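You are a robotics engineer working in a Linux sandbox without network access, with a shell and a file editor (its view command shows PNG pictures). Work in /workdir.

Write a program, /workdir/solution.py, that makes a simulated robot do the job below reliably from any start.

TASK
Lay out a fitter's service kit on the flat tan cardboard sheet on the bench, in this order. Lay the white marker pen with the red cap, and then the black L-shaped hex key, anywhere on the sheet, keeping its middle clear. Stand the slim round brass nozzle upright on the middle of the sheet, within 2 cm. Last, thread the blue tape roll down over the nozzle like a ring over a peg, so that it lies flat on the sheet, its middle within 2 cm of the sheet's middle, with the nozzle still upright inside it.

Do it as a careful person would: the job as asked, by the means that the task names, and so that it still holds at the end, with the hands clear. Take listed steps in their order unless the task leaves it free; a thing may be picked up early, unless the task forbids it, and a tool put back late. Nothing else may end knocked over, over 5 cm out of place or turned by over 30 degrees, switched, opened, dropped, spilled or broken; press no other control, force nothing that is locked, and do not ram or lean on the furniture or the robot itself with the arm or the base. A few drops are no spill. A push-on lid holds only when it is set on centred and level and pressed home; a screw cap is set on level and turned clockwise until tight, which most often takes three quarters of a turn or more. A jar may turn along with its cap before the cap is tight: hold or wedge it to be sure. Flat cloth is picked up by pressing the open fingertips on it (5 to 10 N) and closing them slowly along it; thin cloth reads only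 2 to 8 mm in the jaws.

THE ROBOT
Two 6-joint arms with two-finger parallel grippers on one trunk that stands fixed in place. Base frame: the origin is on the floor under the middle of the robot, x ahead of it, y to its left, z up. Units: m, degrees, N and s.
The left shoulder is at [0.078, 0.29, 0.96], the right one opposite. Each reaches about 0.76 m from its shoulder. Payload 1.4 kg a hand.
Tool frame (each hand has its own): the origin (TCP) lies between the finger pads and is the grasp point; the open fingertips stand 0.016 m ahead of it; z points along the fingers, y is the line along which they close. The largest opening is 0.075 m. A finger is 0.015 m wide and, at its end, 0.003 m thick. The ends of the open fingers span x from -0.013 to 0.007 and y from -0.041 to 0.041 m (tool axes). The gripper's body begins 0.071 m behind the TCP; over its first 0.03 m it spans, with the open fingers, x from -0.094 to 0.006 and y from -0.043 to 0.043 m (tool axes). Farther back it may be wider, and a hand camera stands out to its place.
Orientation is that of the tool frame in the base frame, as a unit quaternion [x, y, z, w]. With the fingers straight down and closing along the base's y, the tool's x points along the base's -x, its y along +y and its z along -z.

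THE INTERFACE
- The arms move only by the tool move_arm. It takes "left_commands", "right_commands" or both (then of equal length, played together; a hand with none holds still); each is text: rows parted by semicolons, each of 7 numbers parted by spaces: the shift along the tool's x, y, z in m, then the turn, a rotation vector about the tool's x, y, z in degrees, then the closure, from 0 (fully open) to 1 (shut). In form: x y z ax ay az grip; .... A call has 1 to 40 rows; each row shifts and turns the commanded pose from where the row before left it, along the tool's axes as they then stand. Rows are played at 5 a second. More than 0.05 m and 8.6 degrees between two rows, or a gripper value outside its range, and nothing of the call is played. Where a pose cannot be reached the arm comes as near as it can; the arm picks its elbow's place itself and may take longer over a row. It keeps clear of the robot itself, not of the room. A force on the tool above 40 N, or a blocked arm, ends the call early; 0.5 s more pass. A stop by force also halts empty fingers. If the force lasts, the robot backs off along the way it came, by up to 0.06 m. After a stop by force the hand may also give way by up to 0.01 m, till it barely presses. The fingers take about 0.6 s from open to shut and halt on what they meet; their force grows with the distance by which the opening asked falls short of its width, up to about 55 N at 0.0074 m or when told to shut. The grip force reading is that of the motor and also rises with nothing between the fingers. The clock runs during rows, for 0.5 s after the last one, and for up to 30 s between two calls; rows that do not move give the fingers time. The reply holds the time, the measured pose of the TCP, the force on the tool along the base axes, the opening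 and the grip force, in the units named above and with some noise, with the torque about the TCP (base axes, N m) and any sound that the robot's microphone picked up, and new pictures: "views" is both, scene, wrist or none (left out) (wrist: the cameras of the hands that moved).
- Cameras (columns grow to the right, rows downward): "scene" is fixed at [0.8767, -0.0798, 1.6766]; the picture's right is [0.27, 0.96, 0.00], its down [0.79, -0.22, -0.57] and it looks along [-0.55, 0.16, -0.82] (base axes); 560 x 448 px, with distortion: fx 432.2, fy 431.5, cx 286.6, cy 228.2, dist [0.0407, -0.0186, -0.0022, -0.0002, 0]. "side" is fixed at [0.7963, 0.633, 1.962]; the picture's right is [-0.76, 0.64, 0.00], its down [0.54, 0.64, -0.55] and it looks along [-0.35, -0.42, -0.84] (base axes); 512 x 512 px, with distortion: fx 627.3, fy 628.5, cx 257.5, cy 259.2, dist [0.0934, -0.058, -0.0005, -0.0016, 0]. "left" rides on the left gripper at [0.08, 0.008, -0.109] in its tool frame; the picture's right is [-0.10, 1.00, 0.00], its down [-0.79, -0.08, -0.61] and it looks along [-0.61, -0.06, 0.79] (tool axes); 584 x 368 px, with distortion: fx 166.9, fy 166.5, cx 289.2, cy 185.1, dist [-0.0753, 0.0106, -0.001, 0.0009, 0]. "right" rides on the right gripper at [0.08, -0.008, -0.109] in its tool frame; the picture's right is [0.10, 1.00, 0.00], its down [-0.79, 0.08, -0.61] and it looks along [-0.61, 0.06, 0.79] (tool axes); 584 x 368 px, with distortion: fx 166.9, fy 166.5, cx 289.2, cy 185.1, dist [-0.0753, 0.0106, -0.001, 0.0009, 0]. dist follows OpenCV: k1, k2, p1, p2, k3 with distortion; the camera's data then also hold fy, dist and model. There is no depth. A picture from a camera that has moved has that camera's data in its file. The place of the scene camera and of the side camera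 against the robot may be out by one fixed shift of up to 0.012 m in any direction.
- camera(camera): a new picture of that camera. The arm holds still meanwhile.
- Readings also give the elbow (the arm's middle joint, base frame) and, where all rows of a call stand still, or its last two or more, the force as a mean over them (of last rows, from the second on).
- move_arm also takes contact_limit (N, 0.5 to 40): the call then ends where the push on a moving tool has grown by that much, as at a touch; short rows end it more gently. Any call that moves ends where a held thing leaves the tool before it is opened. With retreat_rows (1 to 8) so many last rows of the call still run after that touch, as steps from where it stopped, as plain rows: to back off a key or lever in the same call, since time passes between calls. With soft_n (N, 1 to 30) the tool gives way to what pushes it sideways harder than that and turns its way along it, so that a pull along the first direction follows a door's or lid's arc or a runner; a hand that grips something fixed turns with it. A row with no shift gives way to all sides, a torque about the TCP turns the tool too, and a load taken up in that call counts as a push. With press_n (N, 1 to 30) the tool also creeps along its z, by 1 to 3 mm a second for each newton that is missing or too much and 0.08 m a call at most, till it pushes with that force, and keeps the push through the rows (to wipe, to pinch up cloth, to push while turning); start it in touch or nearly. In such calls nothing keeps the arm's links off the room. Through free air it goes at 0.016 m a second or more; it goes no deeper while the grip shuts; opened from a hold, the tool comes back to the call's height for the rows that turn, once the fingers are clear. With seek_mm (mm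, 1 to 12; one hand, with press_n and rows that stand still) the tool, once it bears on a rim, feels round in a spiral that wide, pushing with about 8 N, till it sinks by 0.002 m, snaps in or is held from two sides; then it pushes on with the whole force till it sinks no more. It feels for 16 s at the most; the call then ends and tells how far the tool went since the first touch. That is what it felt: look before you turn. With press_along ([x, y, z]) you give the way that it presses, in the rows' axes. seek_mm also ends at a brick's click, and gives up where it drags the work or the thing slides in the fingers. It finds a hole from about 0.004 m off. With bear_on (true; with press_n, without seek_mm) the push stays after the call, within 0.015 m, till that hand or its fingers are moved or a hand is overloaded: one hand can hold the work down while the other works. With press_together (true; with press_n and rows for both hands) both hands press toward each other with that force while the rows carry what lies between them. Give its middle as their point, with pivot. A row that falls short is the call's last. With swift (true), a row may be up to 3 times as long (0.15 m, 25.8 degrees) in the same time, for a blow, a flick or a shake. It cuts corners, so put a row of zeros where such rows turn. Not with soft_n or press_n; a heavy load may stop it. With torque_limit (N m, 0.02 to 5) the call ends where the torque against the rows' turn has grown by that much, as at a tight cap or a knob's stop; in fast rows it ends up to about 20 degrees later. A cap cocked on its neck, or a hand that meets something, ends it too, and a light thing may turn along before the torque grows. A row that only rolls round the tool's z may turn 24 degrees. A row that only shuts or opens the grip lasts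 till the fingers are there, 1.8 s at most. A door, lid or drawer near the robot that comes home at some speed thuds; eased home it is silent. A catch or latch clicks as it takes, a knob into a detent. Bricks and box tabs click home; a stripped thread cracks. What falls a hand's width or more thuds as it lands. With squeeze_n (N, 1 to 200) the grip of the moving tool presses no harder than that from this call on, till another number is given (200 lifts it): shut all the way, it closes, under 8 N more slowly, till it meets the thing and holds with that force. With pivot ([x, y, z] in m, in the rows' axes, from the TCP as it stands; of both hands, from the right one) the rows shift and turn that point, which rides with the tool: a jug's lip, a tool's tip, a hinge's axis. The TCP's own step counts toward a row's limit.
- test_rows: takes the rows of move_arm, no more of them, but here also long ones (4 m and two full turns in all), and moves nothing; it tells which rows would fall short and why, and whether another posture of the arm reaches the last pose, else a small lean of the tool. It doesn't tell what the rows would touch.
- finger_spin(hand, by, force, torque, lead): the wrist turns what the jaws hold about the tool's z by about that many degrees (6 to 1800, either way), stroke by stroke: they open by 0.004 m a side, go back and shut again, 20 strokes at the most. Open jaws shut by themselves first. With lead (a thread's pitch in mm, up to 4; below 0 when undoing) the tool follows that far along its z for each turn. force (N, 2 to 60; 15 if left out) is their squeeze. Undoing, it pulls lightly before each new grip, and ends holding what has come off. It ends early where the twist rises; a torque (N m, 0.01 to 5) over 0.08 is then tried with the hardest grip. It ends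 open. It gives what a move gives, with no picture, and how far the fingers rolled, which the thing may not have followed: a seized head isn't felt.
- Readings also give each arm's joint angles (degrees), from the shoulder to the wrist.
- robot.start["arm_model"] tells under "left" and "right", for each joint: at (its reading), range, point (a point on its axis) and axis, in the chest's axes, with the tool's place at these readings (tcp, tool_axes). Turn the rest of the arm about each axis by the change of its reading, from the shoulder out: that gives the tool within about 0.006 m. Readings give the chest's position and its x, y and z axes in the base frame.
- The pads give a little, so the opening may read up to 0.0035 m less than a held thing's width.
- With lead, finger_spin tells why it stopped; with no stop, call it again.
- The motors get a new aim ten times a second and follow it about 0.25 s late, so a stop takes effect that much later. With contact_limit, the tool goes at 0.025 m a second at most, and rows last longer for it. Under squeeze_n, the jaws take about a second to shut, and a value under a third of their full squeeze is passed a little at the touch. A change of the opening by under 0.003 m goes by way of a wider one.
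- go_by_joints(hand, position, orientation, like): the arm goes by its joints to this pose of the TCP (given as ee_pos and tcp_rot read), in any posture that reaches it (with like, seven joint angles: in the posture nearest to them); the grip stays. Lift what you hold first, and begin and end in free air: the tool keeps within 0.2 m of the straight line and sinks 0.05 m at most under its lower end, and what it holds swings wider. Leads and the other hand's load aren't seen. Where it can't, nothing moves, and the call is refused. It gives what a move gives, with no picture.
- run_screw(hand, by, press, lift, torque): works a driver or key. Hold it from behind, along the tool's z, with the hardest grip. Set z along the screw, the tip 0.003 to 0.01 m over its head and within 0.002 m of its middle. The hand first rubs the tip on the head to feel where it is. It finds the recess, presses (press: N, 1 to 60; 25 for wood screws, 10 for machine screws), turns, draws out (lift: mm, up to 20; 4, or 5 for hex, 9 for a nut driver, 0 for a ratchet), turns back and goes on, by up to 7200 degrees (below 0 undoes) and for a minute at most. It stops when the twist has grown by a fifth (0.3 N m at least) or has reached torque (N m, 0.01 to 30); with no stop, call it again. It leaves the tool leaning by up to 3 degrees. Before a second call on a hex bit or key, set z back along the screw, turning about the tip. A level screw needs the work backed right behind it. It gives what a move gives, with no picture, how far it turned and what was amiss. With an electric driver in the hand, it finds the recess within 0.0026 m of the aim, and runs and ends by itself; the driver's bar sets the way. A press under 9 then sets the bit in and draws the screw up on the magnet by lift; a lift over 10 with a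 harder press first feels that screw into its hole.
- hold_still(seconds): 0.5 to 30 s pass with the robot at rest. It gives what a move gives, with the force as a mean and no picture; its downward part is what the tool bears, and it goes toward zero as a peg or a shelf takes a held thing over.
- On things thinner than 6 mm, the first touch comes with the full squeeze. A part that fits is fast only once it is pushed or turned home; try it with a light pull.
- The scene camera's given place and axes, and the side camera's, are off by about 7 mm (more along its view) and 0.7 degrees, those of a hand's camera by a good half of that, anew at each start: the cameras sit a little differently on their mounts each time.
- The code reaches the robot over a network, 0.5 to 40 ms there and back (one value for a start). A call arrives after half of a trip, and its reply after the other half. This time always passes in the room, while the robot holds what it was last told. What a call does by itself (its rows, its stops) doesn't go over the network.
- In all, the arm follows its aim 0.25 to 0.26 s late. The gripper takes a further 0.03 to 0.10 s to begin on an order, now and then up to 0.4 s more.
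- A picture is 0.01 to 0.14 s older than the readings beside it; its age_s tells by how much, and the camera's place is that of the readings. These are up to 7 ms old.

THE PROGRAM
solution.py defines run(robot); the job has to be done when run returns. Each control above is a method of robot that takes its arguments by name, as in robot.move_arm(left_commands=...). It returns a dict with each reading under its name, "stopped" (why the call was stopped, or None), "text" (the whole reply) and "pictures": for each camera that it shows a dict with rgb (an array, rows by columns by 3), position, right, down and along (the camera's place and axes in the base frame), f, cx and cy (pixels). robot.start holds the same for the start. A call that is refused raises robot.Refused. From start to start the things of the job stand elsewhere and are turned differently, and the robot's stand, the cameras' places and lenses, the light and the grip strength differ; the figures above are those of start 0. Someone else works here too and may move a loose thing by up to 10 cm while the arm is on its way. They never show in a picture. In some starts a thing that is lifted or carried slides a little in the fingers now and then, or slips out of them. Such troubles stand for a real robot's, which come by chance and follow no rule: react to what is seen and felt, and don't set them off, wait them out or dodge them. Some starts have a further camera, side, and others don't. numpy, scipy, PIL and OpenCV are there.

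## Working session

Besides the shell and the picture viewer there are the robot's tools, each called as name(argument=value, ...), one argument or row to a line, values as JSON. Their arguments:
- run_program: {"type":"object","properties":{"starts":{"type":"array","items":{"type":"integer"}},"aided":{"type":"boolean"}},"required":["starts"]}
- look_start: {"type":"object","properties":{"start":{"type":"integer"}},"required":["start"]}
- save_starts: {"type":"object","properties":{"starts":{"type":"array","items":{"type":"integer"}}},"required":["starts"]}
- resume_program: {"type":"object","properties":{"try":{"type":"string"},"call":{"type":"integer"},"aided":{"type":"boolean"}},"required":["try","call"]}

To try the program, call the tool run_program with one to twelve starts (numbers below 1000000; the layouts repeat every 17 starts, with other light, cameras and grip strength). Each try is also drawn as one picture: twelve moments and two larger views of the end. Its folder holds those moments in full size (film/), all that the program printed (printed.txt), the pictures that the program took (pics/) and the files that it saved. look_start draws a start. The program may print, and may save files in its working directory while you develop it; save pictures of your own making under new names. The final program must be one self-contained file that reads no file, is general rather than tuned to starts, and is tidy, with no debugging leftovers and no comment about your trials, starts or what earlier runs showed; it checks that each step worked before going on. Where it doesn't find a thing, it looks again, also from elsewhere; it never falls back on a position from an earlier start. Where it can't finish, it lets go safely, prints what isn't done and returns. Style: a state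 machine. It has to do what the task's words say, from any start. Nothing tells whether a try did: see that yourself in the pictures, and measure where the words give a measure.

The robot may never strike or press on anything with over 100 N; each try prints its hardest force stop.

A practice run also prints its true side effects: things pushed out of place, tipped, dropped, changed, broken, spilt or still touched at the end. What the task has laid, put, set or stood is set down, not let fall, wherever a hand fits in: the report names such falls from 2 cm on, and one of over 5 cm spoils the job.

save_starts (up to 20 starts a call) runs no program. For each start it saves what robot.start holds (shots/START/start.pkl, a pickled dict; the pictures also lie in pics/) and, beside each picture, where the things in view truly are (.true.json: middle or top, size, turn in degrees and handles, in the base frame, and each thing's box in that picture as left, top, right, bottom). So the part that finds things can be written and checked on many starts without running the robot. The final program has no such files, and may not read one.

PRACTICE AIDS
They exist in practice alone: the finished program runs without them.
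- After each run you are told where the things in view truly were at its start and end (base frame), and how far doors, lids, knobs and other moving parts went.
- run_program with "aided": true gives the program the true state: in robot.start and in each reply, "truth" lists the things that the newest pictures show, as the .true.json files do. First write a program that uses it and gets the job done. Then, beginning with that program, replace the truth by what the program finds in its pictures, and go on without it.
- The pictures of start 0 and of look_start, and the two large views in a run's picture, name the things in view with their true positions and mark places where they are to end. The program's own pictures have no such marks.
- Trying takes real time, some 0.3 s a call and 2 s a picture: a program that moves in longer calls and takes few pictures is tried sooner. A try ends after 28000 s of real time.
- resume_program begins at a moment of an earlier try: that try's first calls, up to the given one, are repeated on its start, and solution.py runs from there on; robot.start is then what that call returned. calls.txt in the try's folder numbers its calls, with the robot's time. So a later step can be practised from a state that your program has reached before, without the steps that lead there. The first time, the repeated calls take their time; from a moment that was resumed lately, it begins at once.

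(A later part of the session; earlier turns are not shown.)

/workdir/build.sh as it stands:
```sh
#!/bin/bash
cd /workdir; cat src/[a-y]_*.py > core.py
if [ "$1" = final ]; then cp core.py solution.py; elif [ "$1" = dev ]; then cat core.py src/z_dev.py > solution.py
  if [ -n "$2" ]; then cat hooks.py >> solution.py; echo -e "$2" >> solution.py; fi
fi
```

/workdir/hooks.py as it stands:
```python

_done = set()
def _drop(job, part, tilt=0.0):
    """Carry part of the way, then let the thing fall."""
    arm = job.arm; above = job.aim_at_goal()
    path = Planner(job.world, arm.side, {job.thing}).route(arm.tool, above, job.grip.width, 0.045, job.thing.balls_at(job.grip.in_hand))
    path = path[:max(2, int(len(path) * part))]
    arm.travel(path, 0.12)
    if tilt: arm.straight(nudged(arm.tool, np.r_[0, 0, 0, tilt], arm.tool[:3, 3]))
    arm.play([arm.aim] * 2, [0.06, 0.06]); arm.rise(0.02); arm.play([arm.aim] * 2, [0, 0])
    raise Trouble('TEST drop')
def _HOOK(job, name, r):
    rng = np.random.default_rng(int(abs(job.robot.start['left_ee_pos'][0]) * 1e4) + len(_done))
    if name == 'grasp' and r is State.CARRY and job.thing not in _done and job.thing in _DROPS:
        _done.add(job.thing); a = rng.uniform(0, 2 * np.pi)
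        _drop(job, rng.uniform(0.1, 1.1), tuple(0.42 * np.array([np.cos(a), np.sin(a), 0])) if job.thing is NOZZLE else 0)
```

run_program(
  starts=[102,103,104,105,106,107,108,109,110,111,112,113],
)

```text
start 102: the program ran to its end; ended at 225 s after 201 calls; force stops 0; side effects: none; picture: runs/017_start102/film.png
truly, at the start (base frame, m): marker pen middle [0.51, 0.437, 0.769], turned 44.0 degrees; corrugated layer pad middle [0.474, -0.006, 0.761], turned -166.0 degrees; hex key middle [0.379, -0.35, 0.762], turned 108.0 degrees; brass nozzle middle [0.391, -0.266, 0.785], turned -83.0 degrees; masking tape middle [0.397, 0.258, 0.772], turned -6.0 degrees; brass fitting middle [0.66, 0.485, 0.807], turned 90.0 degrees; brass fitting middle [0.659, 0.448, 0.807], turned 161.0 degrees; brass fitting middle [0.659, 0.086, 0.807], turned -139.0 degrees; brass fitting middle [0.659, 0.411, 0.807], turned 40.0 degrees; brass fitting middle [0.66, 0.375, 0.807], turned 164.0 degrees
truly, at the end (base frame, m): marker pen middle [0.446, 0.105, 0.772], turned 29.0 degrees; corrugated layer pad middle [0.473, -0.004, 0.761], turned -166.0 degrees; hex key middle [0.494, -0.126, 0.765], turned 29.0 degrees; brass nozzle middle [0.472, -0.006, 0.788], turned -80.0 degrees; masking tape middle [0.471, 0.003, 0.775], turned -4.0 degrees; bench carton front flap middle [0.604, -0.475, 0.84], turned to 258.0 degrees (shut 0.0, open 240.0); brass fitting middle [0.659, 0.448, 0.807], turned 161.0 degrees; brass fitting middle [0.659, 0.411, 0.807], turned 40.0 degrees; brass fitting middle [0.66, 0.485, 0.807], turned 90.0 degrees; brass fitting middle [0.66, 0.375, 0.807], turned 164.0 degrees; brass fitting middle [0.659, 0.338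, 0.807], turned 160.0 degrees; brass fitting middle [0.66, 0.301, 0.807], turned 157.0 degrees
truly, parts that move: bench carton front flap turns from 0 (shut) to 240 (open) degrees: 258 at the start, 258 to 258 on the way, 258 at the end; bench carton left flap turns from 0 (shut) to 240 (open) degrees: 255 at the start, 255 to 255 on the way, 255 at the end; bench carton right flap turns from 0 (shut) to 240 (open) degrees: 255 at the start, 255 to 255 on the way, 255 at the end
CARRY: stopped in row 9 (right hand): the held thing left the tool; the commanded pose is now the measured one
GRASP: stopped in row 7 (right hand): the held thing left the tool; the commanded pose is now the measured one
The kit is laid out.

start 103: the program ran to its end; ended at 173 s after 158 calls; force stops 0; side effects: none; picture: runs/017_start103/film.png
truly, at the start (base frame, m): marker pen middle [0.388, 0.386, 0.769], turned 12.0 degrees; corrugated layer pad middle [0.42, 0.0, 0.761], turned 0.0 degrees; hex key middle [0.46, -0.319, 0.762], turned 19.0 degrees; brass nozzle middle [0.478, -0.229, 0.785], turned -24.0 degrees; masking tape middle [0.367, 0.243, 0.772], turned 82.0 degrees; brass fitting middle [0.61, 0.172, 0.807], turned -26.0 degrees; brass fitting middle [0.609, 0.136, 0.807], turned -139.0 degrees; brass fitting middle [0.61, 0.278, 0.807], turned 157.0 degrees; brass fitting middle [0.609, 0.314, 0.807], turned -80.0 degrees; brass fitting middle [0.646, 0.173, 0.807], turned -150.0 degrees; brass fitting middle [0.61, 0.351, 0.807], turned 157.0 degrees; brass fitting middle [0.647, 0.136, 0.807], turned 159.0 degrees; brass fitting middle [0.646, 0.277, 0.807], turned 28.0 degrees; brass fitting middle [0.646, 0.314, 0.807],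 turned 85.0 degrees; brass fitting middle [0.609, 0.388, 0.807], turned 160.0 degrees; brass fitting middle [0.647, 0.351, 0.807], turned 36.0 degrees
truly, at the end (base frame, m): marker pen middle [0.418, 0.109, 0.772], turned 15.0 degrees; corrugated layer pad middle [0.42, 0.0, 0.761], turned 0.0 degrees; hex key middle [0.434, -0.114, 0.765], turned 14.0 degrees; brass nozzle middle [0.419, -0.002, 0.788], turned -22.0 degrees; masking tape middle [0.415, 0.004, 0.775], turned 82.0 degrees; bench carton front flap middle [0.554, -0.425, 0.84], turned to 258.0 degrees (shut 0.0, open 240.0); brass fitting middle [0.609, 0.461, 0.807], turned 40.0 degrees; brass fitting middle [0.61, 0.425, 0.807], turned 164.0 degrees; brass fitting middle [0.609, 0.388, 0.807], turned 160.0 degrees; brass fitting middle [0.609, 0.498, 0.807], turned 161.0 degrees; brass fitting middle [0.61, 0.351, 0.807], turned 157.0 degrees; brass fitting middle [0.61, 0.535, 0.807], turned 90.0 degrees; brass fitting middle [0.609, 0.314, 0.807], turned -80.0 degrees; brass fitting middle [0.61, 0.278, 0.807], turned 157.0 degrees; brass fitting middle [0.647, 0.424, 0.807], turned 20.0 degrees; brass fitting middle [0.646, 0.461, 0.807], turned 42.0 degrees
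truly, parts that move: bench carton front flap turns from 0 (shut) to 240 (open) degrees: 258 at the start, 258 to 258 on the way, 258 at the end; bench carton left flap turns from 0 (shut) to 240 (open) degrees: 255 at the start, 255 to 255 on the way, 255 at the end; bench carton right flap turns from 0 (shut) to 240 (open) degrees: 255 at the start, 255 to 255 on the way, 255 at the end
The kit is laid out.

start 104: the program ran to its end; ended at 175 s after 154 calls; force stops 0; side effects: none; picture: runs/017_start104/film.png
truly, at the start (base frame, m): marker pen middle [0.472, 0.461, 0.769], turned 155.0 degrees; corrugated layer pad middle [0.498, 0.005, 0.761], turned -1.0 degrees; hex key middle [0.434, -0.407, 0.762], turned -152.0 degrees; brass nozzle middle [0.455, -0.232, 0.785], turned -43.0 degrees; masking tape middle [0.449, 0.333, 0.772], turned -179.0 degrees
truly, at the end (base frame, m): marker pen middle [0.497, 0.117, 0.772], turned 163.0 degrees; corrugated layer pad middle [0.498, 0.002, 0.761], turned -1.0 degrees; hex key middle [0.505, -0.119, 0.765], turned 179.0 degrees; brass nozzle middle [0.496, 0.0, 0.788], turned -44.0 degrees; masking tape middle [0.489, 0.005, 0.775], turned 179.0 degrees; bench carton front flap middle [0.654, -0.425, 0.84], turned to 258.0 degrees (shut 0.0, open 240.0)
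truly, parts that move: bench carton front flap turns from 0 (shut) to 240 (open) degrees: 258 at the start, 258 to 258 on the way, 258 at the end; bench carton left flap turns from 0 (shut) to 240 (open) degrees: 255 at the start, 255 to 255 on the way, 255 at the end; bench carton right flap turns from 0 (shut) to 240 (open) degrees: 255 at the start, 255 to 255 on the way, 255 at the end
The kit is laid out.

start 105: the program ran to its end; ended at 169 s after 152 calls; force stops 0; side effects: none; picture: runs/017_start105/film.png
truly, at the start (base frame, m): marker pen middle [0.506, 0.283, 0.769], turned 1.0 degrees; corrugated layer pad middle [0.442, -0.105, 0.761], turned 169.0 degrees; hex key middle [0.439, -0.483, 0.762], turned -151.0 degrees; brass nozzle middle [0.378, -0.303, 0.785], turned 90.0 degrees; masking tape middle [0.485, 0.158, 0.772], turned -87.0 degrees; brass fitting middle [0.659, 0.398, 0.807], turned 161.0 degrees; brass fitting middle [0.66, 0.435, 0.807], turned 90.0 degrees; brass fitting middle [0.659, 0.361, 0.807], turned 40.0 degrees; brass fitting middle [0.66, 0.325, 0.807], turned 164.0 degrees; brass fitting middle [0.659, 0.288, 0.807], turned 160.0 degrees; brass fitting middle [0.696, 0.398, 0.807], turned 156.0 degrees; brass fitting middle [0.696, 0.436, 0.807], turned -33.0 degrees; brass fitting middle [0.66, 0.251, 0.807], turned 157.0 degrees; bench carton front flap middle [0.604, -0.525, 0.84], turned to 258.0 degrees (shut 0.0, open 240.0); brass fitting middle [0.696, 0.361, 0.807], turned 42.0 degrees; brass fitting middle [0.697, 0.324, 0.807], turned 20.0 degrees
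truly, at the end (base frame, m): marker pen middle [0.464, 0.006, 0.772], turned 4.0 degrees; corrugated layer pad middle [0.442, -0.105, 0.761], turned 169.0 degrees; hex key middle [0.429, -0.225, 0.765], turned 168.0 degrees; brass nozzle middle [0.441, -0.105, 0.788], turned 91.0 degrees; masking tape middle [0.439, -0.107, 0.775], turned -77.0 degrees; bench carton front flap middle [0.604, -0.525, 0.84], turned to 258.0 degrees (shut 0.0, open 240.0); brass fitting middle [0.66, 0.435, 0.807], turned 90.0 degrees; brass fitting middle [0.659, 0.398, 0.807], turned 161.0 degrees; brass fitting middle [0.659, 0.361, 0.807], turned 40.0 degrees; brass fitting middle [0.66, 0.325, 0.807], turned 164.0 degrees; brass fitting middle [0.659, 0.288, 0.807], turned 160.0 degrees
truly, parts that move: bench carton front flap turns from 0 (shut) to 240 (open) degrees: 258 at the start, 258 to 258 on the way, 258 at the end; bench carton left flap turns from 0 (shut) to 240 (open) degrees: 255 at the start, 255 to 255 on the way, 255 at the end; bench carton right flap turns from 0 (shut) to 240 (open) degrees: 255 at the start, 255 to 255 on the way, 255 at the end
The kit is laid out.

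start 106: the program ran to its end; ended at 194 s after 175 calls; force stops 0; side effects: none; picture: runs/017_start106/film.png
truly, at the start (base frame, m): marker pen middle [0.482, 0.318, 0.769], turned -131.0 degrees; corrugated layer pad middle [0.524, -0.104, 0.761], turned 174.0 degrees; hex key middle [0.594, -0.447, 0.762], turned 43.0 degrees; brass nozzle middle [0.544, -0.301, 0.785], turned -71.0 degrees; masking tape middle [0.511, 0.168, 0.772], turned -168.0 degrees; brass fitting middle [0.71, 0.072, 0.807], turned -26.0 degrees; brass fitting middle [0.71, 0.178, 0.807], turned 157.0 degrees; brass fitting middle [0.709, 0.036, 0.807], turned -139.0 degrees; brass fitting middle [0.709, 0.214, 0.807], turned -80.0 degrees; brass fitting middle [0.71, 0.251, 0.807], turned 157.0 degrees
truly, at the end (base frame, m): marker pen middle [0.533, 0.018, 0.773], turned 173.0 degrees; corrugated layer pad middle [0.524, -0.104, 0.761], turned 174.0 degrees; hex key middle [0.527, -0.217, 0.765], turned 8.0 degrees; brass nozzle middle [0.524, -0.103, 0.788], turned -69.0 degrees; masking tape middle [0.521, -0.109, 0.775], turned -161.0 degrees; bench carton front flap middle [0.654, -0.525, 0.84], turned to 258.0 degrees (shut 0.0, open 240.0)
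truly, parts that move: bench carton front flap turns from 0 (shut) to 240 (open) degrees: 258 at the start, 258 to 258 on the way, 258 at the end; bench carton left flap turns from 0 (shut) to 240 (open) degrees: 255 at the start, 255 to 255 on the way, 255 at the end; bench carton right flap turns from 0 (shut) to 240 (open) degrees: 255 at the start, 255 to 255 on the way, 255 at the end; leak tester clamp turns from 0 (shut) to 100 (open) degrees: 100 at the start, 100 to 100 on the way, 100 at the end
DESCEND: the marker pen is not between the fingers
The kit is laid out.

start 107: the program ran to its end; ended at 176 s after 153 calls; force stops 0; side effects: none; picture: runs/017_start107/film.png
truly, at the start (base frame, m): marker pen middle [0.376, 0.429, 0.769], turned -82.0 degrees; corrugated layer pad middle [0.422, -0.039, 0.761], turned 5.0 degrees; hex key middle [0.361, -0.371, 0.762], turned -58.0 degrees; brass nozzle middle [0.353, -0.234, 0.785], turned -61.0 degrees; masking tape middle [0.351, 0.217, 0.772], turned 84.0 degrees; brass fitting middle [0.61, 0.122, 0.807], turned -26.0 degrees; brass fitting middle [0.609, 0.086, 0.807], turned -139.0 degrees; brass fitting middle [0.61, 0.228, 0.807], turned 157.0 degrees; brass fitting middle [0.609, 0.264, 0.807], turned -80.0 degrees; brass fitting middle [0.646, 0.123, 0.807], turned -150.0 degrees; brass fitting middle [0.647, 0.086, 0.807], turned 159.0 degrees; brass fitting middle [0.61, 0.301, 0.807], turned 157.0 degrees; brass fitting middle [0.646, 0.227, 0.807], turned 28.0 degrees; brass fitting middle [0.646, 0.264, 0.807], turned 85.0 degrees; brass fitting middle [0.609, 0.338, 0.807], turned 160.0 degrees; brass fitting middle [0.683, 0.122, 0.807], turned 160.0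 degrees
truly, at the end (base frame, m): marker pen middle [0.412, 0.072, 0.772], turned -160.0 degrees; corrugated layer pad middle [0.422, -0.039, 0.761], turned 5.0 degrees; hex key middle [0.425, -0.134, 0.765], turned -24.0 degrees; brass nozzle middle [0.42, -0.042, 0.788], turned -56.0 degrees; masking tape middle [0.415, -0.035, 0.775], turned 77.0 degrees; bench carton front flap middle [0.554, -0.475, 0.84], turned to 258.0 degrees (shut 0.0, open 240.0); brass fitting middle [0.609, 0.448, 0.807], turned 161.0 degrees; brass fitting middle [0.609, 0.411, 0.807], turned 40.0 degrees; brass fitting middle [0.61, 0.485, 0.807], turned 90.0 degrees; brass fitting middle [0.61, 0.375, 0.807], turned 164.0 degrees; brass fitting middle [0.609, 0.338, 0.807], turned 160.0 degrees; brass fitting middle [0.61, 0.301, 0.807], turned 157.0 degrees; brass fitting middle [0.646, 0.448, 0.807], turned 156.0 degrees; brass fitting middle [0.646, 0.411, 0.807], turned 42.0 degrees; brass fitting middle [0.609, 0.264, 0.807], turned -80.0 degrees; brass fitting middle [0.646, 0.486, 0.807], turned -33.0 degrees
truly, parts that move: bench carton front flap turns from 0 (shut) to 240 (open) degrees: 258 at the start, 258 to 258 on the way, 258 at the end; bench carton left flap turns from 0 (shut) to 240 (open) degrees: 255 at the start, 255 to 255 on the way, 255 at the end; bench carton right flap turns from 0 (shut) to 240 (open) degrees: 255 at the start, 255 to 255 on the way, 255 at the end
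The kit is laid out.

start 108: the program ran to its end; ended at 182 s after 159 calls; force stops 0; side effects: none; picture: runs/017_start108/film.png
truly, at the start (base frame, m): marker pen middle [0.577, 0.276, 0.769], turned -100.0 degrees; corrugated layer pad middle [0.447, -0.096, 0.761], turned -174.0 degrees; hex key middle [0.433, -0.326, 0.762], turned 135.0 degrees; brass nozzle middle [0.527, -0.403, 0.785], turned -161.0 degrees; masking tape middle [0.451, 0.173, 0.772], turned -78.0 degrees; brass fitting middle [0.66, 0.435, 0.807], turned 90.0 degrees; brass fitting middle [0.659, 0.398, 0.807], turned 161.0 degrees; bench carton front flap middle [0.604, -0.525, 0.84], turned to 258.0 degrees (shut 0.0, open 240.0); brass fitting middle [0.659, 0.361, 0.807], turned 40.0 degrees; brass fitting middle [0.66, 0.325, 0.807], turned 164.0 degrees; brass fitting middle [0.659, 0.288, 0.807], turned 160.0 degrees
truly, at the end (base frame, m): marker pen middle [0.441, 0.01, 0.772], turned -158.0 degrees; corrugated layer pad middle [0.447, -0.096, 0.761], turned -174.0 degrees; hex key middle [0.467, -0.218, 0.765], turned 171.0 degrees; brass nozzle middle [0.447, -0.097, 0.788], turned -157.0 degrees; masking tape middle [0.444, -0.098, 0.775], turned -86.0 degrees; bench carton front flap middle [0.604, -0.525, 0.84], turned to 258.0 degrees (shut 0.0, open 240.0); brass fitting middle [0.66, 0.435, 0.807], turned 90.0 degrees; brass fitting middle [0.659, 0.398, 0.807], turned 161.0 degrees; brass fitting middle [0.659, 0.361, 0.807], turned 40.0 degrees; brass fitting middle [0.66, 0.325, 0.807], turned 164.0 degrees; brass fitting middle [0.659, 0.288, 0.807], turned 160.0 degrees
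truly, parts that move: bench carton front flap turns from 0 (shut) to 240 (open) degrees: 258 at the start, 258 to 258 on the way, 258 at the end; bench carton left flap turns from 0 (shut) to 240 (open) degrees: 255 at the start, 255 to 255 on the way, 255 at the end; bench carton right flap turns from 0 (shut) to 240 (open) degrees: 255 at the start, 255 to 255 on the way, 255 at the end
The kit is laid out.

start 109: the program ran to its end; ended at 204 s after 169 calls; force stops 0; side effects: none; picture: runs/017_start109/film.png
truly, at the start (base frame, m): marker pen middle [0.524, 0.36, 0.769], turned -120.0 degrees; corrugated layer pad middle [0.47, 0.0, 0.761], turned 0.0 degrees; hex key middle [0.378, -0.298, 0.762], turned -113.0 degrees; brass nozzle middle [0.592, -0.317, 0.785], turned 0.0 degrees; masking tape middle [0.403, 0.25, 0.772], turned 173.0 degrees; brass fitting middle [0.659, 0.461, 0.807], turned 40.0 degrees; brass fitting middle [0.659, 0.498, 0.807], turned 161.0 degrees; brass fitting middle [0.66, 0.425, 0.807], turned 164.0 degrees; brass fitting middle [0.66, 0.535, 0.807], turned 90.0 degrees; brass fitting middle [0.659, 0.388, 0.807], turned 160.0 degrees; brass fitting middle [0.66, 0.351, 0.807], turned 157.0 degrees; bench carton front flap middle [0.604, -0.425, 0.84], turned to 258.0 degrees (shut 0.0, open 240.0)
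truly, at the end (base frame, m): marker pen middle [0.469, 0.11, 0.772], turned -165.0 degrees; corrugated layer pad middle [0.47, 0.0, 0.761], turned 0.0 degrees; hex key middle [0.463, -0.097, 0.765], turned -29.0 degrees; brass nozzle middle [0.471, 0.0, 0.788], turned 0.0 degrees; masking tape middle [0.47, -0.002, 0.775], turned 172.0 degrees; bench carton front flap middle [0.609, -0.418, 0.84], turned to 258.2 degrees (shut 0.0, open 240.0); brass fitting middle [0.66, 0.425, 0.807], turned 164.0 degrees; brass fitting middle [0.659, 0.461, 0.807], turned 40.0 degrees; brass fitting middle [0.659, 0.388, 0.807], turned 160.0 degrees; brass fitting middle [0.659, 0.498, 0.807], turned 161.0 degrees; brass fitting middle [0.66, 0.351, 0.807], turned 157.0 degrees; brass fitting middle [0.66, 0.535, 0.807], turned 90.0 degrees; brass fitting middle [0.659, 0.314, 0.807], turned -80.0 degrees; brass fitting middle [0.66, 0.278, 0.807], turned 157.0 degrees
truly, parts that move: bench carton front flap turns from 0 (shut) to 240 (open) degrees: 258 at the start, 258 to 258.2 on the way, 258.2 at the end; bench carton left flap turns from 0 (shut) to 240 (open) degrees: 255 at the start, 255 to 255 on the way, 255 at the end; bench carton right flap turns from 0 (shut) to 240 (open) degrees: 255 at the start, 255 to 255 on the way, 255 at the end
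DESCEND: the hex key is not between the fingers
The kit is laid out.

start 110: the program ran to its end; ended at 176 s after 159 calls; force stops 0; side effects: none; picture: runs/017_start110/film.png
truly, at the start (base frame, m): marker pen middle [0.362, 0.406, 0.769], turned -51.0 degrees; corrugated layer pad middle [0.42, 0.0, 0.761], turned 0.0 degrees; hex key middle [0.374, -0.312, 0.762], turned -124.0 degrees; brass nozzle middle [0.336, -0.193, 0.785], turned -125.0 degrees; masking tape middle [0.418, 0.242, 0.772], turned 88.0 degrees; brass fitting middle [0.61, 0.172, 0.807], turned -26.0 degrees; brass fitting middle [0.609, 0.136, 0.807], turned -139.0 degrees; brass fitting middle [0.61, 0.278, 0.807], turned 157.0 degrees; brass fitting middle [0.609, 0.314, 0.807], turned -80.0 degrees; brass fitting middle [0.646, 0.173, 0.807], turned -150.0 degrees; brass fitting middle [0.647, 0.136, 0.807], turned 159.0 degrees; bench carton front flap middle [0.554, -0.425, 0.84], turned to 258.0 degrees (shut 0.0, open 240.0); brass fitting middle [0.61, 0.351, 0.807], turned 157.0 degrees; brass fitting middle [0.646, 0.277, 0.807], turned 28.0 degrees; brass fitting middle [0.646, 0.314, 0.807], turned 85.0 degrees; brass fitting middle [0.609, 0.388, 0.807], turned 160.0 degrees
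truly, at the end (base frame, m): marker pen middle [0.417, 0.111, 0.772], turned -15.0 degrees; corrugated layer pad middle [0.42, 0.0, 0.761], turned 0.0 degrees; hex key middle [0.429, -0.121, 0.765], turned 180.0 degrees; brass nozzle middle [0.419, -0.002, 0.788], turned -125.0 degrees; masking tape middle [0.412, -0.002, 0.775], turned 84.0 degrees; bench carton front flap middle [0.554, -0.425, 0.84], turned to 258.0 degrees (shut 0.0, open 240.0); brass fitting middle [0.61, 0.425, 0.807], turned 164.0 degrees; brass fitting middle [0.609, 0.461, 0.807], turned 40.0 degrees; brass fitting middle [0.609, 0.388, 0.807], turned 160.0 degrees; brass fitting middle [0.609, 0.498, 0.807], turned 161.0 degrees; brass fitting middle [0.61, 0.351, 0.807], turned 157.0 degrees; brass fitting middle [0.61, 0.535, 0.807], turned 90.0 degrees; brass fitting middle [0.609, 0.314, 0.807], turned -80.0 degrees; brass fitting middle [0.61, 0.278, 0.807], turned 157.0 degrees; brass fitting middle [0.647, 0.424, 0.807], turned 20.0 degrees; brass fitting middle [0.646, 0.461, 0.807], turned 42.0 degrees
truly, parts that move: bench carton front flap turns from 0 (shut) to 240 (open) degrees: 258 at the start, 258 to 258 on the way, 258 at the end; bench carton left flap turns from 0 (shut) to 240 (open) degrees: 255 at the start, 255 to 255 on the way, 255 at the end; bench carton right flap turns from 0 (shut) to 240 (open) degrees: 255 at the start, 255 to 255 on the way, 255 at the end
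The kit is laid out.

start 111: the program ran to its end; ended at 183 s after 155 calls; force stops 0; side effects: none; picture: runs/017_start111/film.png
truly, at the start (base frame, m): marker pen middle [0.517, 0.416, 0.769], turned 123.0 degrees; corrugated layer pad middle [0.475, -0.008, 0.761], turned -14.0 degrees; hex key middle [0.466, -0.369, 0.762], turned 97.0 degrees; brass nozzle middle [0.595, -0.325, 0.785], turned -139.0 degrees; masking tape middle [0.448, 0.243, 0.772], turned -96.0 degrees
truly, at the end (base frame, m): marker pen middle [0.5, 0.104, 0.772], turned 151.0 degrees; corrugated layer pad middle [0.475, -0.008, 0.761], turned -14.0 degrees; hex key middle [0.456, -0.127, 0.765], turned 151.0 degrees; brass nozzle middle [0.476, -0.007, 0.788], turned -142.0 degrees; masking tape middle [0.469, -0.003, 0.775], turned -94.0 degrees; bench carton front flap middle [0.654, -0.425, 0.84], turned to 258.0 degrees (shut 0.0, open 240.0)
truly, parts that move: bench carton front flap turns from 0 (shut) to 240 (open) degrees: 258 at the start, 258 to 258 on the way, 258 at the end; bench carton left flap turns from 0 (shut) to 240 (open) degrees: 255 at the start, 255 to 255 on the way, 255 at the end; bench carton right flap turns from 0 (shut) to 240 (open) degrees: 255 at the start, 255 to 255 on the way, 255 at the end
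The kit is laid out.

start 112: the program ran to its end; ended at 195 s after 171 calls; force stops 0; side effects: none; picture: runs/017_start112/film.png
truly, at the start (base frame, m): marker pen middle [0.338, 0.372, 0.769], turned 76.0 degrees; corrugated layer pad middle [0.459, -0.121, 0.761], turned -179.0 degrees; hex key middle [0.421, -0.477, 0.762], turned -99.0 degrees; brass nozzle middle [0.504, -0.412, 0.785], turned 26.0 degrees; masking tape middle [0.445, 0.155, 0.772], turned 175.0 degrees; brass fitting middle [0.609, 0.398, 0.807], turned 161.0 degrees; brass fitting middle [0.61, 0.435, 0.807], turned 90.0 degrees; brass fitting middle [0.609, 0.361, 0.807], turned 40.0 degrees; brass fitting middle [0.61, 0.325, 0.807], turned 164.0 degrees; brass fitting middle [0.609, 0.288, 0.807], turned 160.0 degrees; brass fitting middle [0.646, 0.398, 0.807], turned 156.0 degrees; brass fitting middle [0.646, 0.436, 0.807], turned -33.0 degrees; brass fitting middle [0.61, 0.251, 0.807], turned 157.0 degrees; brass fitting middle [0.646, 0.361, 0.807], turned 42.0 degrees; brass fitting middle [0.647, 0.324, 0.807], turned 20.0 degrees; bench carton front flap middle [0.554, -0.525, 0.84], turned to 258.0 degrees (shut 0.0, open 240.0)
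truly, at the end (base frame, m): marker pen middle [0.457, -0.012, 0.772], turned 16.0 degrees; corrugated layer pad middle [0.459, -0.121, 0.761], turned -179.0 degrees; hex key middle [0.452, -0.216, 0.765], turned -29.0 degrees; brass nozzle middle [0.459, -0.119, 0.788], turned 25.0 degrees; masking tape middle [0.452, -0.112, 0.775], turned -179.0 degrees; bench carton front flap middle [0.554, -0.525, 0.84], turned to 258.0 degrees (shut 0.0, open 240.0); brass fitting middle [0.61, 0.435, 0.807], turned 90.0 degrees; brass fitting middle [0.609, 0.398, 0.807], turned 161.0 degrees; brass fitting middle [0.609, 0.361, 0.807], turned 40.0 degrees; brass fitting middle [0.61, 0.325, 0.807], turned 164.0 degrees; brass fitting middle [0.609, 0.288, 0.807], turned 160.0 degrees; brass fitting middle [0.646, 0.436, 0.807], turned -33.0 degrees; brass fitting middle [0.646, 0.398, 0.807], turned 156.0 degrees; brass fitting middle [0.646, 0.361, 0.807], turned 42.0 degrees; brass fitting middle [0.61, 0.251, 0.807], turned 157.0 degrees; brass fitting middle [0.647, 0.324, 0.807], turned 20.0 degrees
truly, parts that move: bench carton front flap turns from 0 (shut) to 240 (open) degrees: 258 at the start, 258 to 258 on the way, 258 at the end; bench carton left flap turns from 0 (shut) to 240 (open) degrees: 255 at the start, 255 to 255 on the way, 255 at the end; bench carton right flap turns from 0 (shut) to 240 (open) degrees: 255 at the start, 255 to 255 on the way, 255 at the end
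The kit is laid out.

start 113: the program ran to its end; ended at 180 s after 160 calls; force stops 0; side effects: none; picture: runs/017_start113/film.png
truly, at the start (base frame, m): marker pen middle [0.445, 0.335, 0.769], turned 166.0 degrees; corrugated layer pad middle [0.47, -0.05, 0.761], turned 0.0 degrees; hex key middle [0.498, -0.337, 0.762], turned -158.0 degrees; brass nozzle middle [0.52, -0.238, 0.785], turned -153.0 degrees; masking tape middle [0.45, 0.2, 0.772], turned -90.0 degrees; brass fitting middle [0.66, 0.122, 0.807], turned -26.0 degrees; brass fitting middle [0.659, 0.086, 0.807], turned -139.0 degrees; brass fitting middle [0.66, 0.228, 0.807], turned 157.0 degrees; brass fitting middle [0.659, 0.264, 0.807], turned -80.0 degrees; brass fitting middle [0.696, 0.123, 0.807], turned -150.0 degrees; brass fitting middle [0.697, 0.086, 0.807], turned 159.0 degrees; brass fitting middle [0.66, 0.301, 0.807], turned 157.0 degrees; brass fitting middle [0.696, 0.227, 0.807], turned 28.0 degrees; brass fitting middle [0.659, 0.338, 0.807], turned 160.0 degrees; brass fitting middle [0.696, 0.264, 0.807], turned 85.0 degrees
truly, at the end (base frame, m): marker pen middle [0.47, 0.064, 0.772], turned 165.0 degrees; corrugated layer pad middle [0.47, -0.05, 0.761], turned 0.0 degrees; hex key middle [0.481, -0.172, 0.765], turned 180.0 degrees; brass nozzle middle [0.469, -0.051, 0.788], turned -154.0 degrees; masking tape middle [0.458, -0.044, 0.775], turned -93.0 degrees; bench carton front flap middle [0.604, -0.475, 0.84], turned to 258.0 degrees (shut 0.0, open 240.0); brass fitting middle [0.659, 0.411, 0.807], turned 40.0 degrees; brass fitting middle [0.659, 0.448, 0.807], turned 161.0 degrees; brass fitting middle [0.66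, 0.485, 0.807], turned 90.0 degrees; brass fitting middle [0.66, 0.375, 0.807], turned 164.0 degrees; brass fitting middle [0.659, 0.338, 0.807], turned 160.0 degrees; brass fitting middle [0.66, 0.301, 0.807], turned 157.0 degrees; brass fitting middle [0.659, 0.264, 0.807], turned -80.0 degrees; brass fitting middle [0.696, 0.448, 0.807], turned 156.0 degrees
truly, parts that move: bench carton front flap turns from 0 (shut) to 240 (open) degrees: 258 at the start, 258 to 258 on the way, 258 at the end; bench carton left flap turns from 0 (shut) to 240 (open) degrees: 255 at the start, 255 to 255 on the way, 255 at the end; bench carton right flap turns from 0 (shut) to 240 (open) degrees: 255 at the start, 255 to 255 on the way, 255 at the end
The kit is laid out.
```

View /workdir/runs/017_start102/film.png

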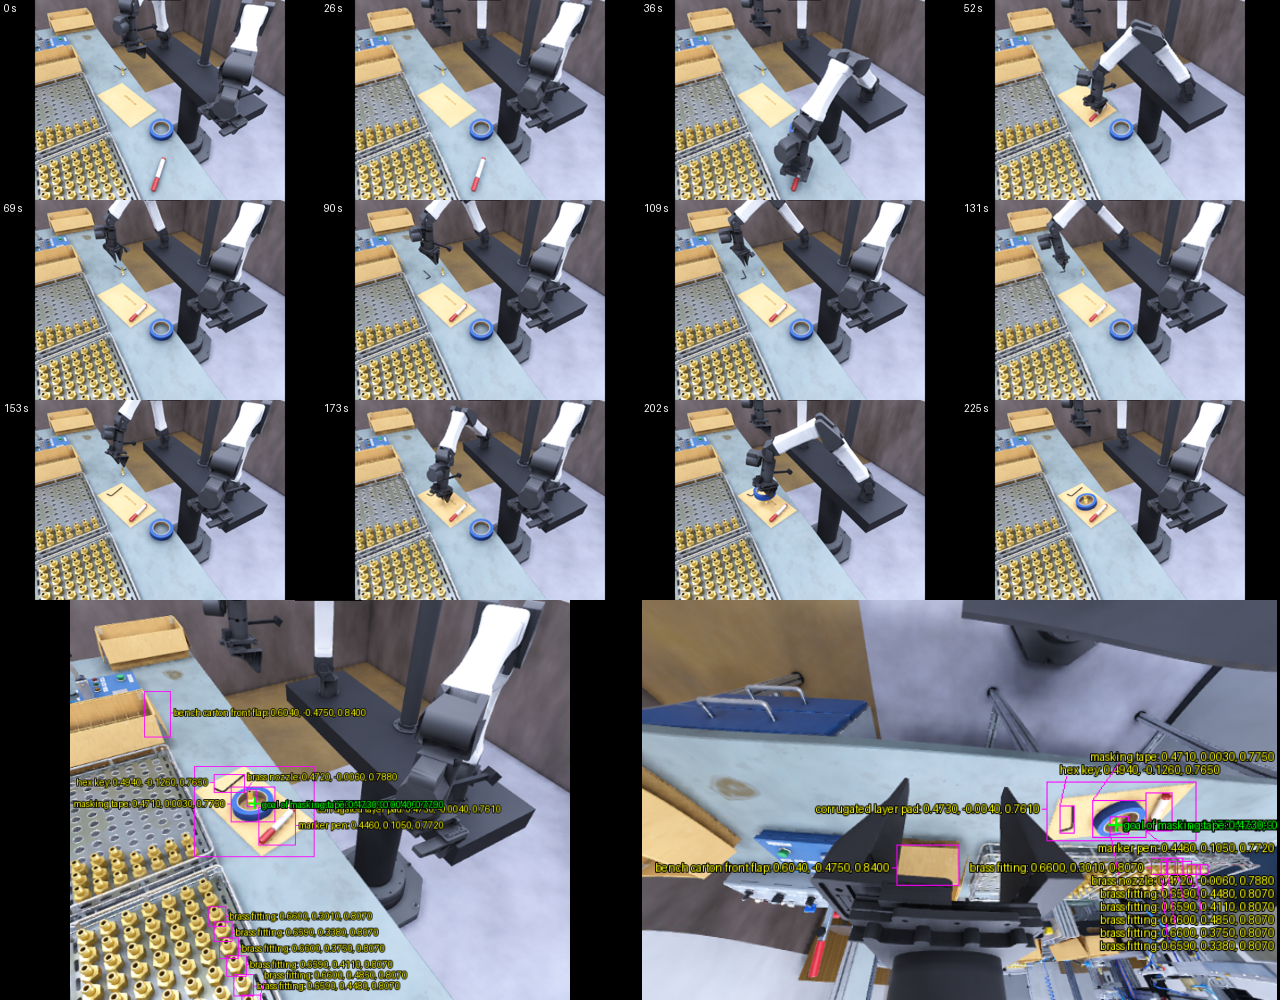

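```bash
cd /workdir && cp solution.py final_017.py && ls runs/017_start102 runs/017_start102/film && cat runs/017_start102/printed.txt | cut -c1-200; for r in runs/013_*; do grep -E "(carry|set_down|release) tap" $r/log.txt | tail -3 | cut -c1-200 | sed 's/^#[0-9]* [0-9]*s cpu[0-9.]* //'; done | head -40
```

```text
runs/017_start102:
calls.txt
film
film.png
pics
printed.txt
solution.py

runs/017_start102/film:
00_0s.png
01_26s.png
02_36s.png
03_52s.png
04_69s.png
05_90s.png
06_109s.png
07_131s.png
08_153s.png
09_173s.png
10_202s.png
11_225s.png
CARRY: stopped in row 9 (right hand): the held thing left the tool; the commanded pose is now the measured one
GRASP: stopped in row 7 (right hand): the held thing left the tool; the commanded pose is now the measured one
The kit is laid out.
carry tap l tool(485 44 98 h-26 t39 r-0) off[-3.  4. 74.] gap 17.0 held(470 -1 89 y-26 t1) TRUE(467 4 92 y-11 t1) INH[ 2.  3. -5.] -> SET_DOWN
set_down tap l tool(487 40 22 h-26 t40 r-0) off[-1. -0. -3.] gap 16.5 held(473 -5 13 y-26 t0) -> RELEASE
release tap l at(471 -2 16 y-7 t0) sheet(474 -6 3 y14 t0) TRUE(470 -2 15 y-10 t0) -> CHOOSE
carry tap l tool(377 34 99 h40 t40 r1) off[-2.  2. 77.] gap 18.1 held(412 3 92 y40 t1) TRUE(410 4 87 y68 t10) INH[4. 2. 3.] -> SET_DOWN
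set_down tap l tool(380 31 35 h40 t40 r0) off[ 1. -0. 13.] gap 18.2 held(416 -0 28 y40 t0) -> RELEASE
release tap l at(415 -0 16 y27 t0) sheet(419 -1 3 y0 t0) TRUE(413 1 15 y68 t0) -> CHOOSE
carry tap l tool(487 60 98 h-1 t24 r1) off[-3.  3. 75.] gap 18.6 held(491 13 89 y-1 t1) TRUE(492 15 90 y179 t1) INH[-1.  2. -0.] -> SET_DOWN
set_down tap l tool(490 56 24 h-2 t25 r0) off[-0. -1.  0.] gap 18.6 held(493 9 16 y-2 t0) -> RELEASE
release tap l at(497 9 16 y4 t0) sheet(498 10 3 y-1 t0) TRUE(497 10 15 y179 t0) -> CHOOSE
carry tap l tool(424 -52 98 h9 t29 r1) off[-2.  3. 75.] gap 15.9 held(437 -97 90 y9 t1) TRUE(434 -95 90 y-96 t1) INH[ 2.  3. -1.] -> SET_DOWN
set_down tap l tool(426 -55 24 h9 t30 r0) off[-0.  0.  0.] gap 15.9 held(439 -101 16 y9 t0) -> RELEASE
release tap l at(439 -100 16 y-2 t0) sheet(442 -103 3 y-11 t0) TRUE(437 -99 15 y-96 t0) -> CHOOSE
carry tap r tool(478 -72 99 h44 t39 r1) off[-4.  0. 75.] gap 18.5 held(515 -102 90 y44 t1) TRUE(514 -102 91 y-171 t2) INH[-0.  1. -1.] -> SET_DOWN
set_down tap r tool(485 -72 23 h44 t41 r-0) off[ 3. -0. -1.] gap 18.5 held(522 -102 14 y44 t1) -> RELEASE
release tap r at(520 -101 16 y62 t0) sheet(522 -103 3 y-6 t0) TRUE(522 -101 15 y-171 t0) -> CHOOSE
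carry tap l tool(399 8 102 h15 t20 r1) off[-3.  2. 77.] gap 17.3 held(415 -36 91 y15 t1) TRUE(416 -33 93 y84 t0) INH[-2.  3. -1.] -> SET_DOWN
set_down tap l tool(402 7 24 h15 t21 r0) off[-0.  1. -2.] gap 17.3 held(418 -38 14 y15 t0) -> RELEASE
release tap l at(417 -37 16 y16 t0) sheet(421 -41 3 y5 t0) TRUE(417 -36 15 y84 t0) -> CHOOSE
carry tap r tool(412 -64 100 h36 t39 r0) off[-4. -1. 75.] gap 18.8 held(445 -98 90 y36 t1) TRUE(441 -97 91 y-83 t1) INH[ 1.  3. -2.] -> SET_DOWN
set_down tap r tool(417 -61 26 h36 t41 r-0) off[2. 2. 1.] gap 18.8 held(450 -95 17 y36 t1) -> RELEASE
release tap r at(449 -94 16 y41 t0) sheet(450 -98 3 y6 t0) TRUE(448 -96 15 y-84 t0) -> CHOOSE
carry tap l tool(416 8 97 h-90 t34 r-1) off[-3.  1. 74.] gap 19.0 held(463 2 88 y90 t2) TRUE(464 6 91 y177 t1) INH[ 2.  1. -5.] -> SET_DOWN
set_down tap l tool(419 7 22 h-90 t35 r-0) off[ 0.  0. -1.] gap 19.0 held(466 0 14 y90 t0) -> RELEASE
release tap l at(465 3 16 y79 t0) sheet(468 1 3 y0 t0) TRUE(466 4 15 y177 t0) -> CHOOSE
carry tap l tool(424 44 100 h-20 t19 r0) off[-2.  2. 76.] gap 16.9 held(413 -2 91 y-20 t1) TRUE(417 0 95 y84 t1) INH[-4.  4. -2.] -> SET_DOWN
set_down tap l tool(424 43 21 h-20 t19 r0) off[-2.  1. -3.] gap 16.9 held(413 -3 13 y-20 t1) -> RELEASE
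release tap l at(419 -2 16 y-6 t0) sheet(415 -9 3 y-0 t0) TRUE(421 -3 15 y85 t0) -> CHOOSE
carry tap l tool(465 46 99 h-4 t34 r1) off[-5.  4. 75.] gap 19.1 held(468 -1 90 y-4 t1) TRUE(466 0 92 y-95 t1) INH[ 0.  1. -3.] -> SET_DOWN
set_down tap l tool(471 41 22 h-4 t36 r-0) off[ 1. -2. -3.] gap 19.1 held(474 -6 13 y-4 t0) -> RELEASE
release tap l at(474 -7 16 y-4 t0) sheet(473 -7 3 y-14 t0) TRUE(474 -7 15 y-95 t0) -> CHOOSE
carry tap l tool(433 34 98 h-2 t39 r1) off[-5.  5. 74.] gap 17.4 held(437 -13 89 y-2 t1) TRUE(431 -8 91 y-107 t1) INH[ 4.  5. -6.] -> SET_DOWN
set_down tap l tool(438 27 25 h-2 t41 r-0) off[ 0. -1.  2.] gap 16.9 held(443 -20 18 y-2 t0) -> RELEASE
release tap l at(441 -18 16 y-2 t0) sheet(442 -20 3 y-2 t0) TRUE(439 -16 15 y-107 t0) -> CHOOSE
```

```bash
cd /workdir && ./build.sh dev && echo ok
```

```text
ok
```

run_program(
  starts=[109,112,113],
  aided=true,
)

```text
start 109: the program ran to its end; ended at 195 s after 168 calls; force stops 0; side effects: none; picture: runs/018_start109/film.png
truly, at the start (base frame, m): marker pen middle [0.524, 0.36, 0.769], turned -120.0 degrees; corrugated layer pad middle [0.47, 0.0, 0.761], turned 0.0 degrees; hex key middle [0.378, -0.298, 0.762], turned -113.0 degrees; brass nozzle middle [0.592, -0.317, 0.785], turned 0.0 degrees; masking tape middle [0.403, 0.25, 0.772], turned 173.0 degrees; brass fitting middle [0.659, 0.461, 0.807], turned 40.0 degrees; brass fitting middle [0.659, 0.498, 0.807], turned 161.0 degrees; brass fitting middle [0.66, 0.425, 0.807], turned 164.0 degrees; brass fitting middle [0.66, 0.535, 0.807], turned 90.0 degrees; brass fitting middle [0.659, 0.388, 0.807], turned 160.0 degrees; brass fitting middle [0.66, 0.351, 0.807], turned 157.0 degrees; bench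 carton front flap middle [0.604, -0.425, 0.84], turned to 258.0 degrees (shut 0.0, open 240.0)
truly, at the end (base frame, m): marker pen middle [0.468, 0.11, 0.772], turned -165.0 degrees; corrugated layer pad middle [0.471, 0.0, 0.761], turned 0.0 degrees; hex key middle [0.48, -0.121, 0.765], turned 179.0 degrees; brass nozzle middle [0.473, -0.003, 0.788], turned -2.0 degrees; masking tape middle [0.466, 0.007, 0.775], turned 172.0 degrees; bench carton front flap middle [0.605, -0.424, 0.84], turned to 258.2 degrees (shut 0.0, open 240.0); brass fitting middle [0.66, 0.425, 0.807], turned 164.0 degrees; brass fitting middle [0.659, 0.461, 0.807], turned 40.0 degrees; brass fitting middle [0.659, 0.388, 0.807], turned 160.0 degrees; brass fitting middle [0.659, 0.498, 0.807], turned 161.0 degrees; brass fitting middle [0.66, 0.351, 0.807], turned 157.0 degrees; brass fitting middle [0.66, 0.535, 0.807], turned 90.0 degrees; brass fitting middle [0.659, 0.314, 0.807], turned -80.0 degrees; brass fitting middle [0.66, 0.278, 0.807], turned 157.0 degrees
truly, parts that move: bench carton front flap turns from 0 (shut) to 240 (open) degrees: 258 at the start, 258 to 258.2 on the way, 258.2 at the end; bench carton left flap turns from 0 (shut) to 240 (open) degrees: 255 at the start, 255 to 255 on the way, 255 at the end; bench carton right flap turns from 0 (shut) to 240 (open) degrees: 255 at the start, 255 to 255 on the way, 255 at the end
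DESCEND: the hex key is not between the fingers
The kit is laid out.

start 112: the program ran to its end; ended at 178 s after 154 calls; force stops 0; side effects: none; picture: runs/018_start112/film.png
truly, at the start (base frame, m): marker pen middle [0.338, 0.372, 0.769], turned 76.0 degrees; corrugated layer pad middle [0.459, -0.121, 0.761], turned -179.0 degrees; hex key middle [0.421, -0.477, 0.762], turned -99.0 degrees; brass nozzle middle [0.504, -0.412, 0.785], turned 26.0 degrees; masking tape middle [0.445, 0.155, 0.772], turned 175.0 degrees; brass fitting middle [0.609, 0.398, 0.807], turned 161.0 degrees; brass fitting middle [0.61, 0.435, 0.807], turned 90.0 degrees; brass fitting middle [0.609, 0.361, 0.807], turned 40.0 degrees; brass fitting middle [0.61, 0.325, 0.807], turned 164.0 degrees; brass fitting middle [0.609, 0.288, 0.807], turned 160.0 degrees; brass fitting middle [0.646, 0.398, 0.807], turned 156.0 degrees; brass fitting middle [0.646, 0.436, 0.807], turned -33.0 degrees; brass fitting middle [0.61, 0.251, 0.807], turned 157.0 degrees; brass fitting middle [0.646, 0.361, 0.807], turned 42.0 degrees; brass fitting middle [0.647, 0.324, 0.807], turned 20.0 degrees; bench carton front flap middle [0.554, -0.525, 0.84], turned to 258.0 degrees (shut 0.0, open 240.0)
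truly, at the end (base frame, m): marker pen middle [0.457, -0.012, 0.772], turned 16.0 degrees; corrugated layer pad middle [0.459, -0.121, 0.761], turned -179.0 degrees; hex key middle [0.451, -0.218, 0.765], turned -29.0 degrees; brass nozzle middle [0.461, -0.119, 0.788], turned 28.0 degrees; masking tape middle [0.455, -0.118, 0.775], turned 177.0 degrees; bench carton front flap middle [0.554, -0.525, 0.84], turned to 258.0 degrees (shut 0.0, open 240.0); brass fitting middle [0.61, 0.435, 0.807], turned 90.0 degrees; brass fitting middle [0.609, 0.398, 0.807], turned 161.0 degrees; brass fitting middle [0.609, 0.361, 0.807], turned 40.0 degrees; brass fitting middle [0.61, 0.325, 0.807], turned 164.0 degrees; brass fitting middle [0.609, 0.288, 0.807], turned 160.0 degrees; brass fitting middle [0.646, 0.436, 0.807], turned -33.0 degrees; brass fitting middle [0.646, 0.398, 0.807], turned 156.0 degrees; brass fitting middle [0.646, 0.361, 0.807], turned 42.0 degrees; brass fitting middle [0.61, 0.251, 0.807], turned 157.0 degrees; brass fitting middle [0.647, 0.324, 0.807], turned 20.0 degrees
truly, parts that move: bench carton front flap turns from 0 (shut) to 240 (open) degrees: 258 at the start, 258 to 258 on the way, 258 at the end; bench carton left flap turns from 0 (shut) to 240 (open) degrees: 255 at the start, 255 to 255 on the way, 255 at the end; bench carton right flap turns from 0 (shut) to 240 (open) degrees: 255 at the start, 255 to 255 on the way, 255 at the end
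The kit is laid out.

start 113: the program ran to its end; ended at 182 s after 159 calls; force stops 0; side effects: none; picture: runs/018_start113/film.png
truly, at the start (base frame, m): marker pen middle [0.445, 0.335, 0.769], turned 166.0 degrees; corrugated layer pad middle [0.47, -0.05, 0.761], turned 0.0 degrees; hex key middle [0.498, -0.337, 0.762], turned -158.0 degrees; brass nozzle middle [0.52, -0.238, 0.785], turned -153.0 degrees; masking tape middle [0.45, 0.2, 0.772], turned -90.0 degrees; brass fitting middle [0.66, 0.122, 0.807], turned -26.0 degrees; brass fitting middle [0.659, 0.086, 0.807], turned -139.0 degrees; brass fitting middle [0.66, 0.228, 0.807], turned 157.0 degrees; brass fitting middle [0.659, 0.264, 0.807], turned -80.0 degrees; brass fitting middle [0.696, 0.123, 0.807], turned -150.0 degrees; brass fitting middle [0.697, 0.086, 0.807], turned 159.0 degrees; brass fitting middle [0.66, 0.301, 0.807], turned 157.0 degrees; brass fitting middle [0.696, 0.227, 0.807], turned 28.0 degrees; brass fitting middle [0.659, 0.338, 0.807], turned 160.0 degrees; brass fitting middle [0.696, 0.264, 0.807], turned 85.0 degrees
truly, at the end (base frame, m): marker pen middle [0.471, 0.063, 0.772], turned 165.0 degrees; corrugated layer pad middle [0.47, -0.05, 0.761], turned 0.0 degrees; hex key middle [0.479, -0.174, 0.765], turned 180.0 degrees; brass nozzle middle [0.471, -0.05, 0.788], turned -157.0 degrees; masking tape middle [0.463, -0.043, 0.775], turned -85.0 degrees; bench carton front flap middle [0.604, -0.475, 0.84], turned to 258.0 degrees (shut 0.0, open 240.0); brass fitting middle [0.659, 0.448, 0.807], turned 161.0 degrees; brass fitting middle [0.659, 0.411, 0.807], turned 40.0 degrees; brass fitting middle [0.66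, 0.485, 0.807], turned 90.0 degrees; brass fitting middle [0.66, 0.375, 0.807], turned 164.0 degrees; brass fitting middle [0.659, 0.338, 0.807], turned 160.0 degrees; brass fitting middle [0.66, 0.301, 0.807], turned 157.0 degrees; brass fitting middle [0.659, 0.264, 0.807], turned -80.0 degrees; brass fitting middle [0.696, 0.448, 0.807], turned 156.0 degrees; brass fitting middle [0.696, 0.411, 0.807], turned 42.0 degrees
truly, parts that move: bench carton front flap turns from 0 (shut) to 240 (open) degrees: 258 at the start, 258 to 258 on the way, 258 at the end; bench carton left flap turns from 0 (shut) to 240 (open) degrees: 255 at the start, 255 to 255 on the way, 255 at the end; bench carton right flap turns from 0 (shut) to 240 (open) degrees: 255 at the start, 255 to 255 on the way, 255 at the end
The kit is laid out.
```

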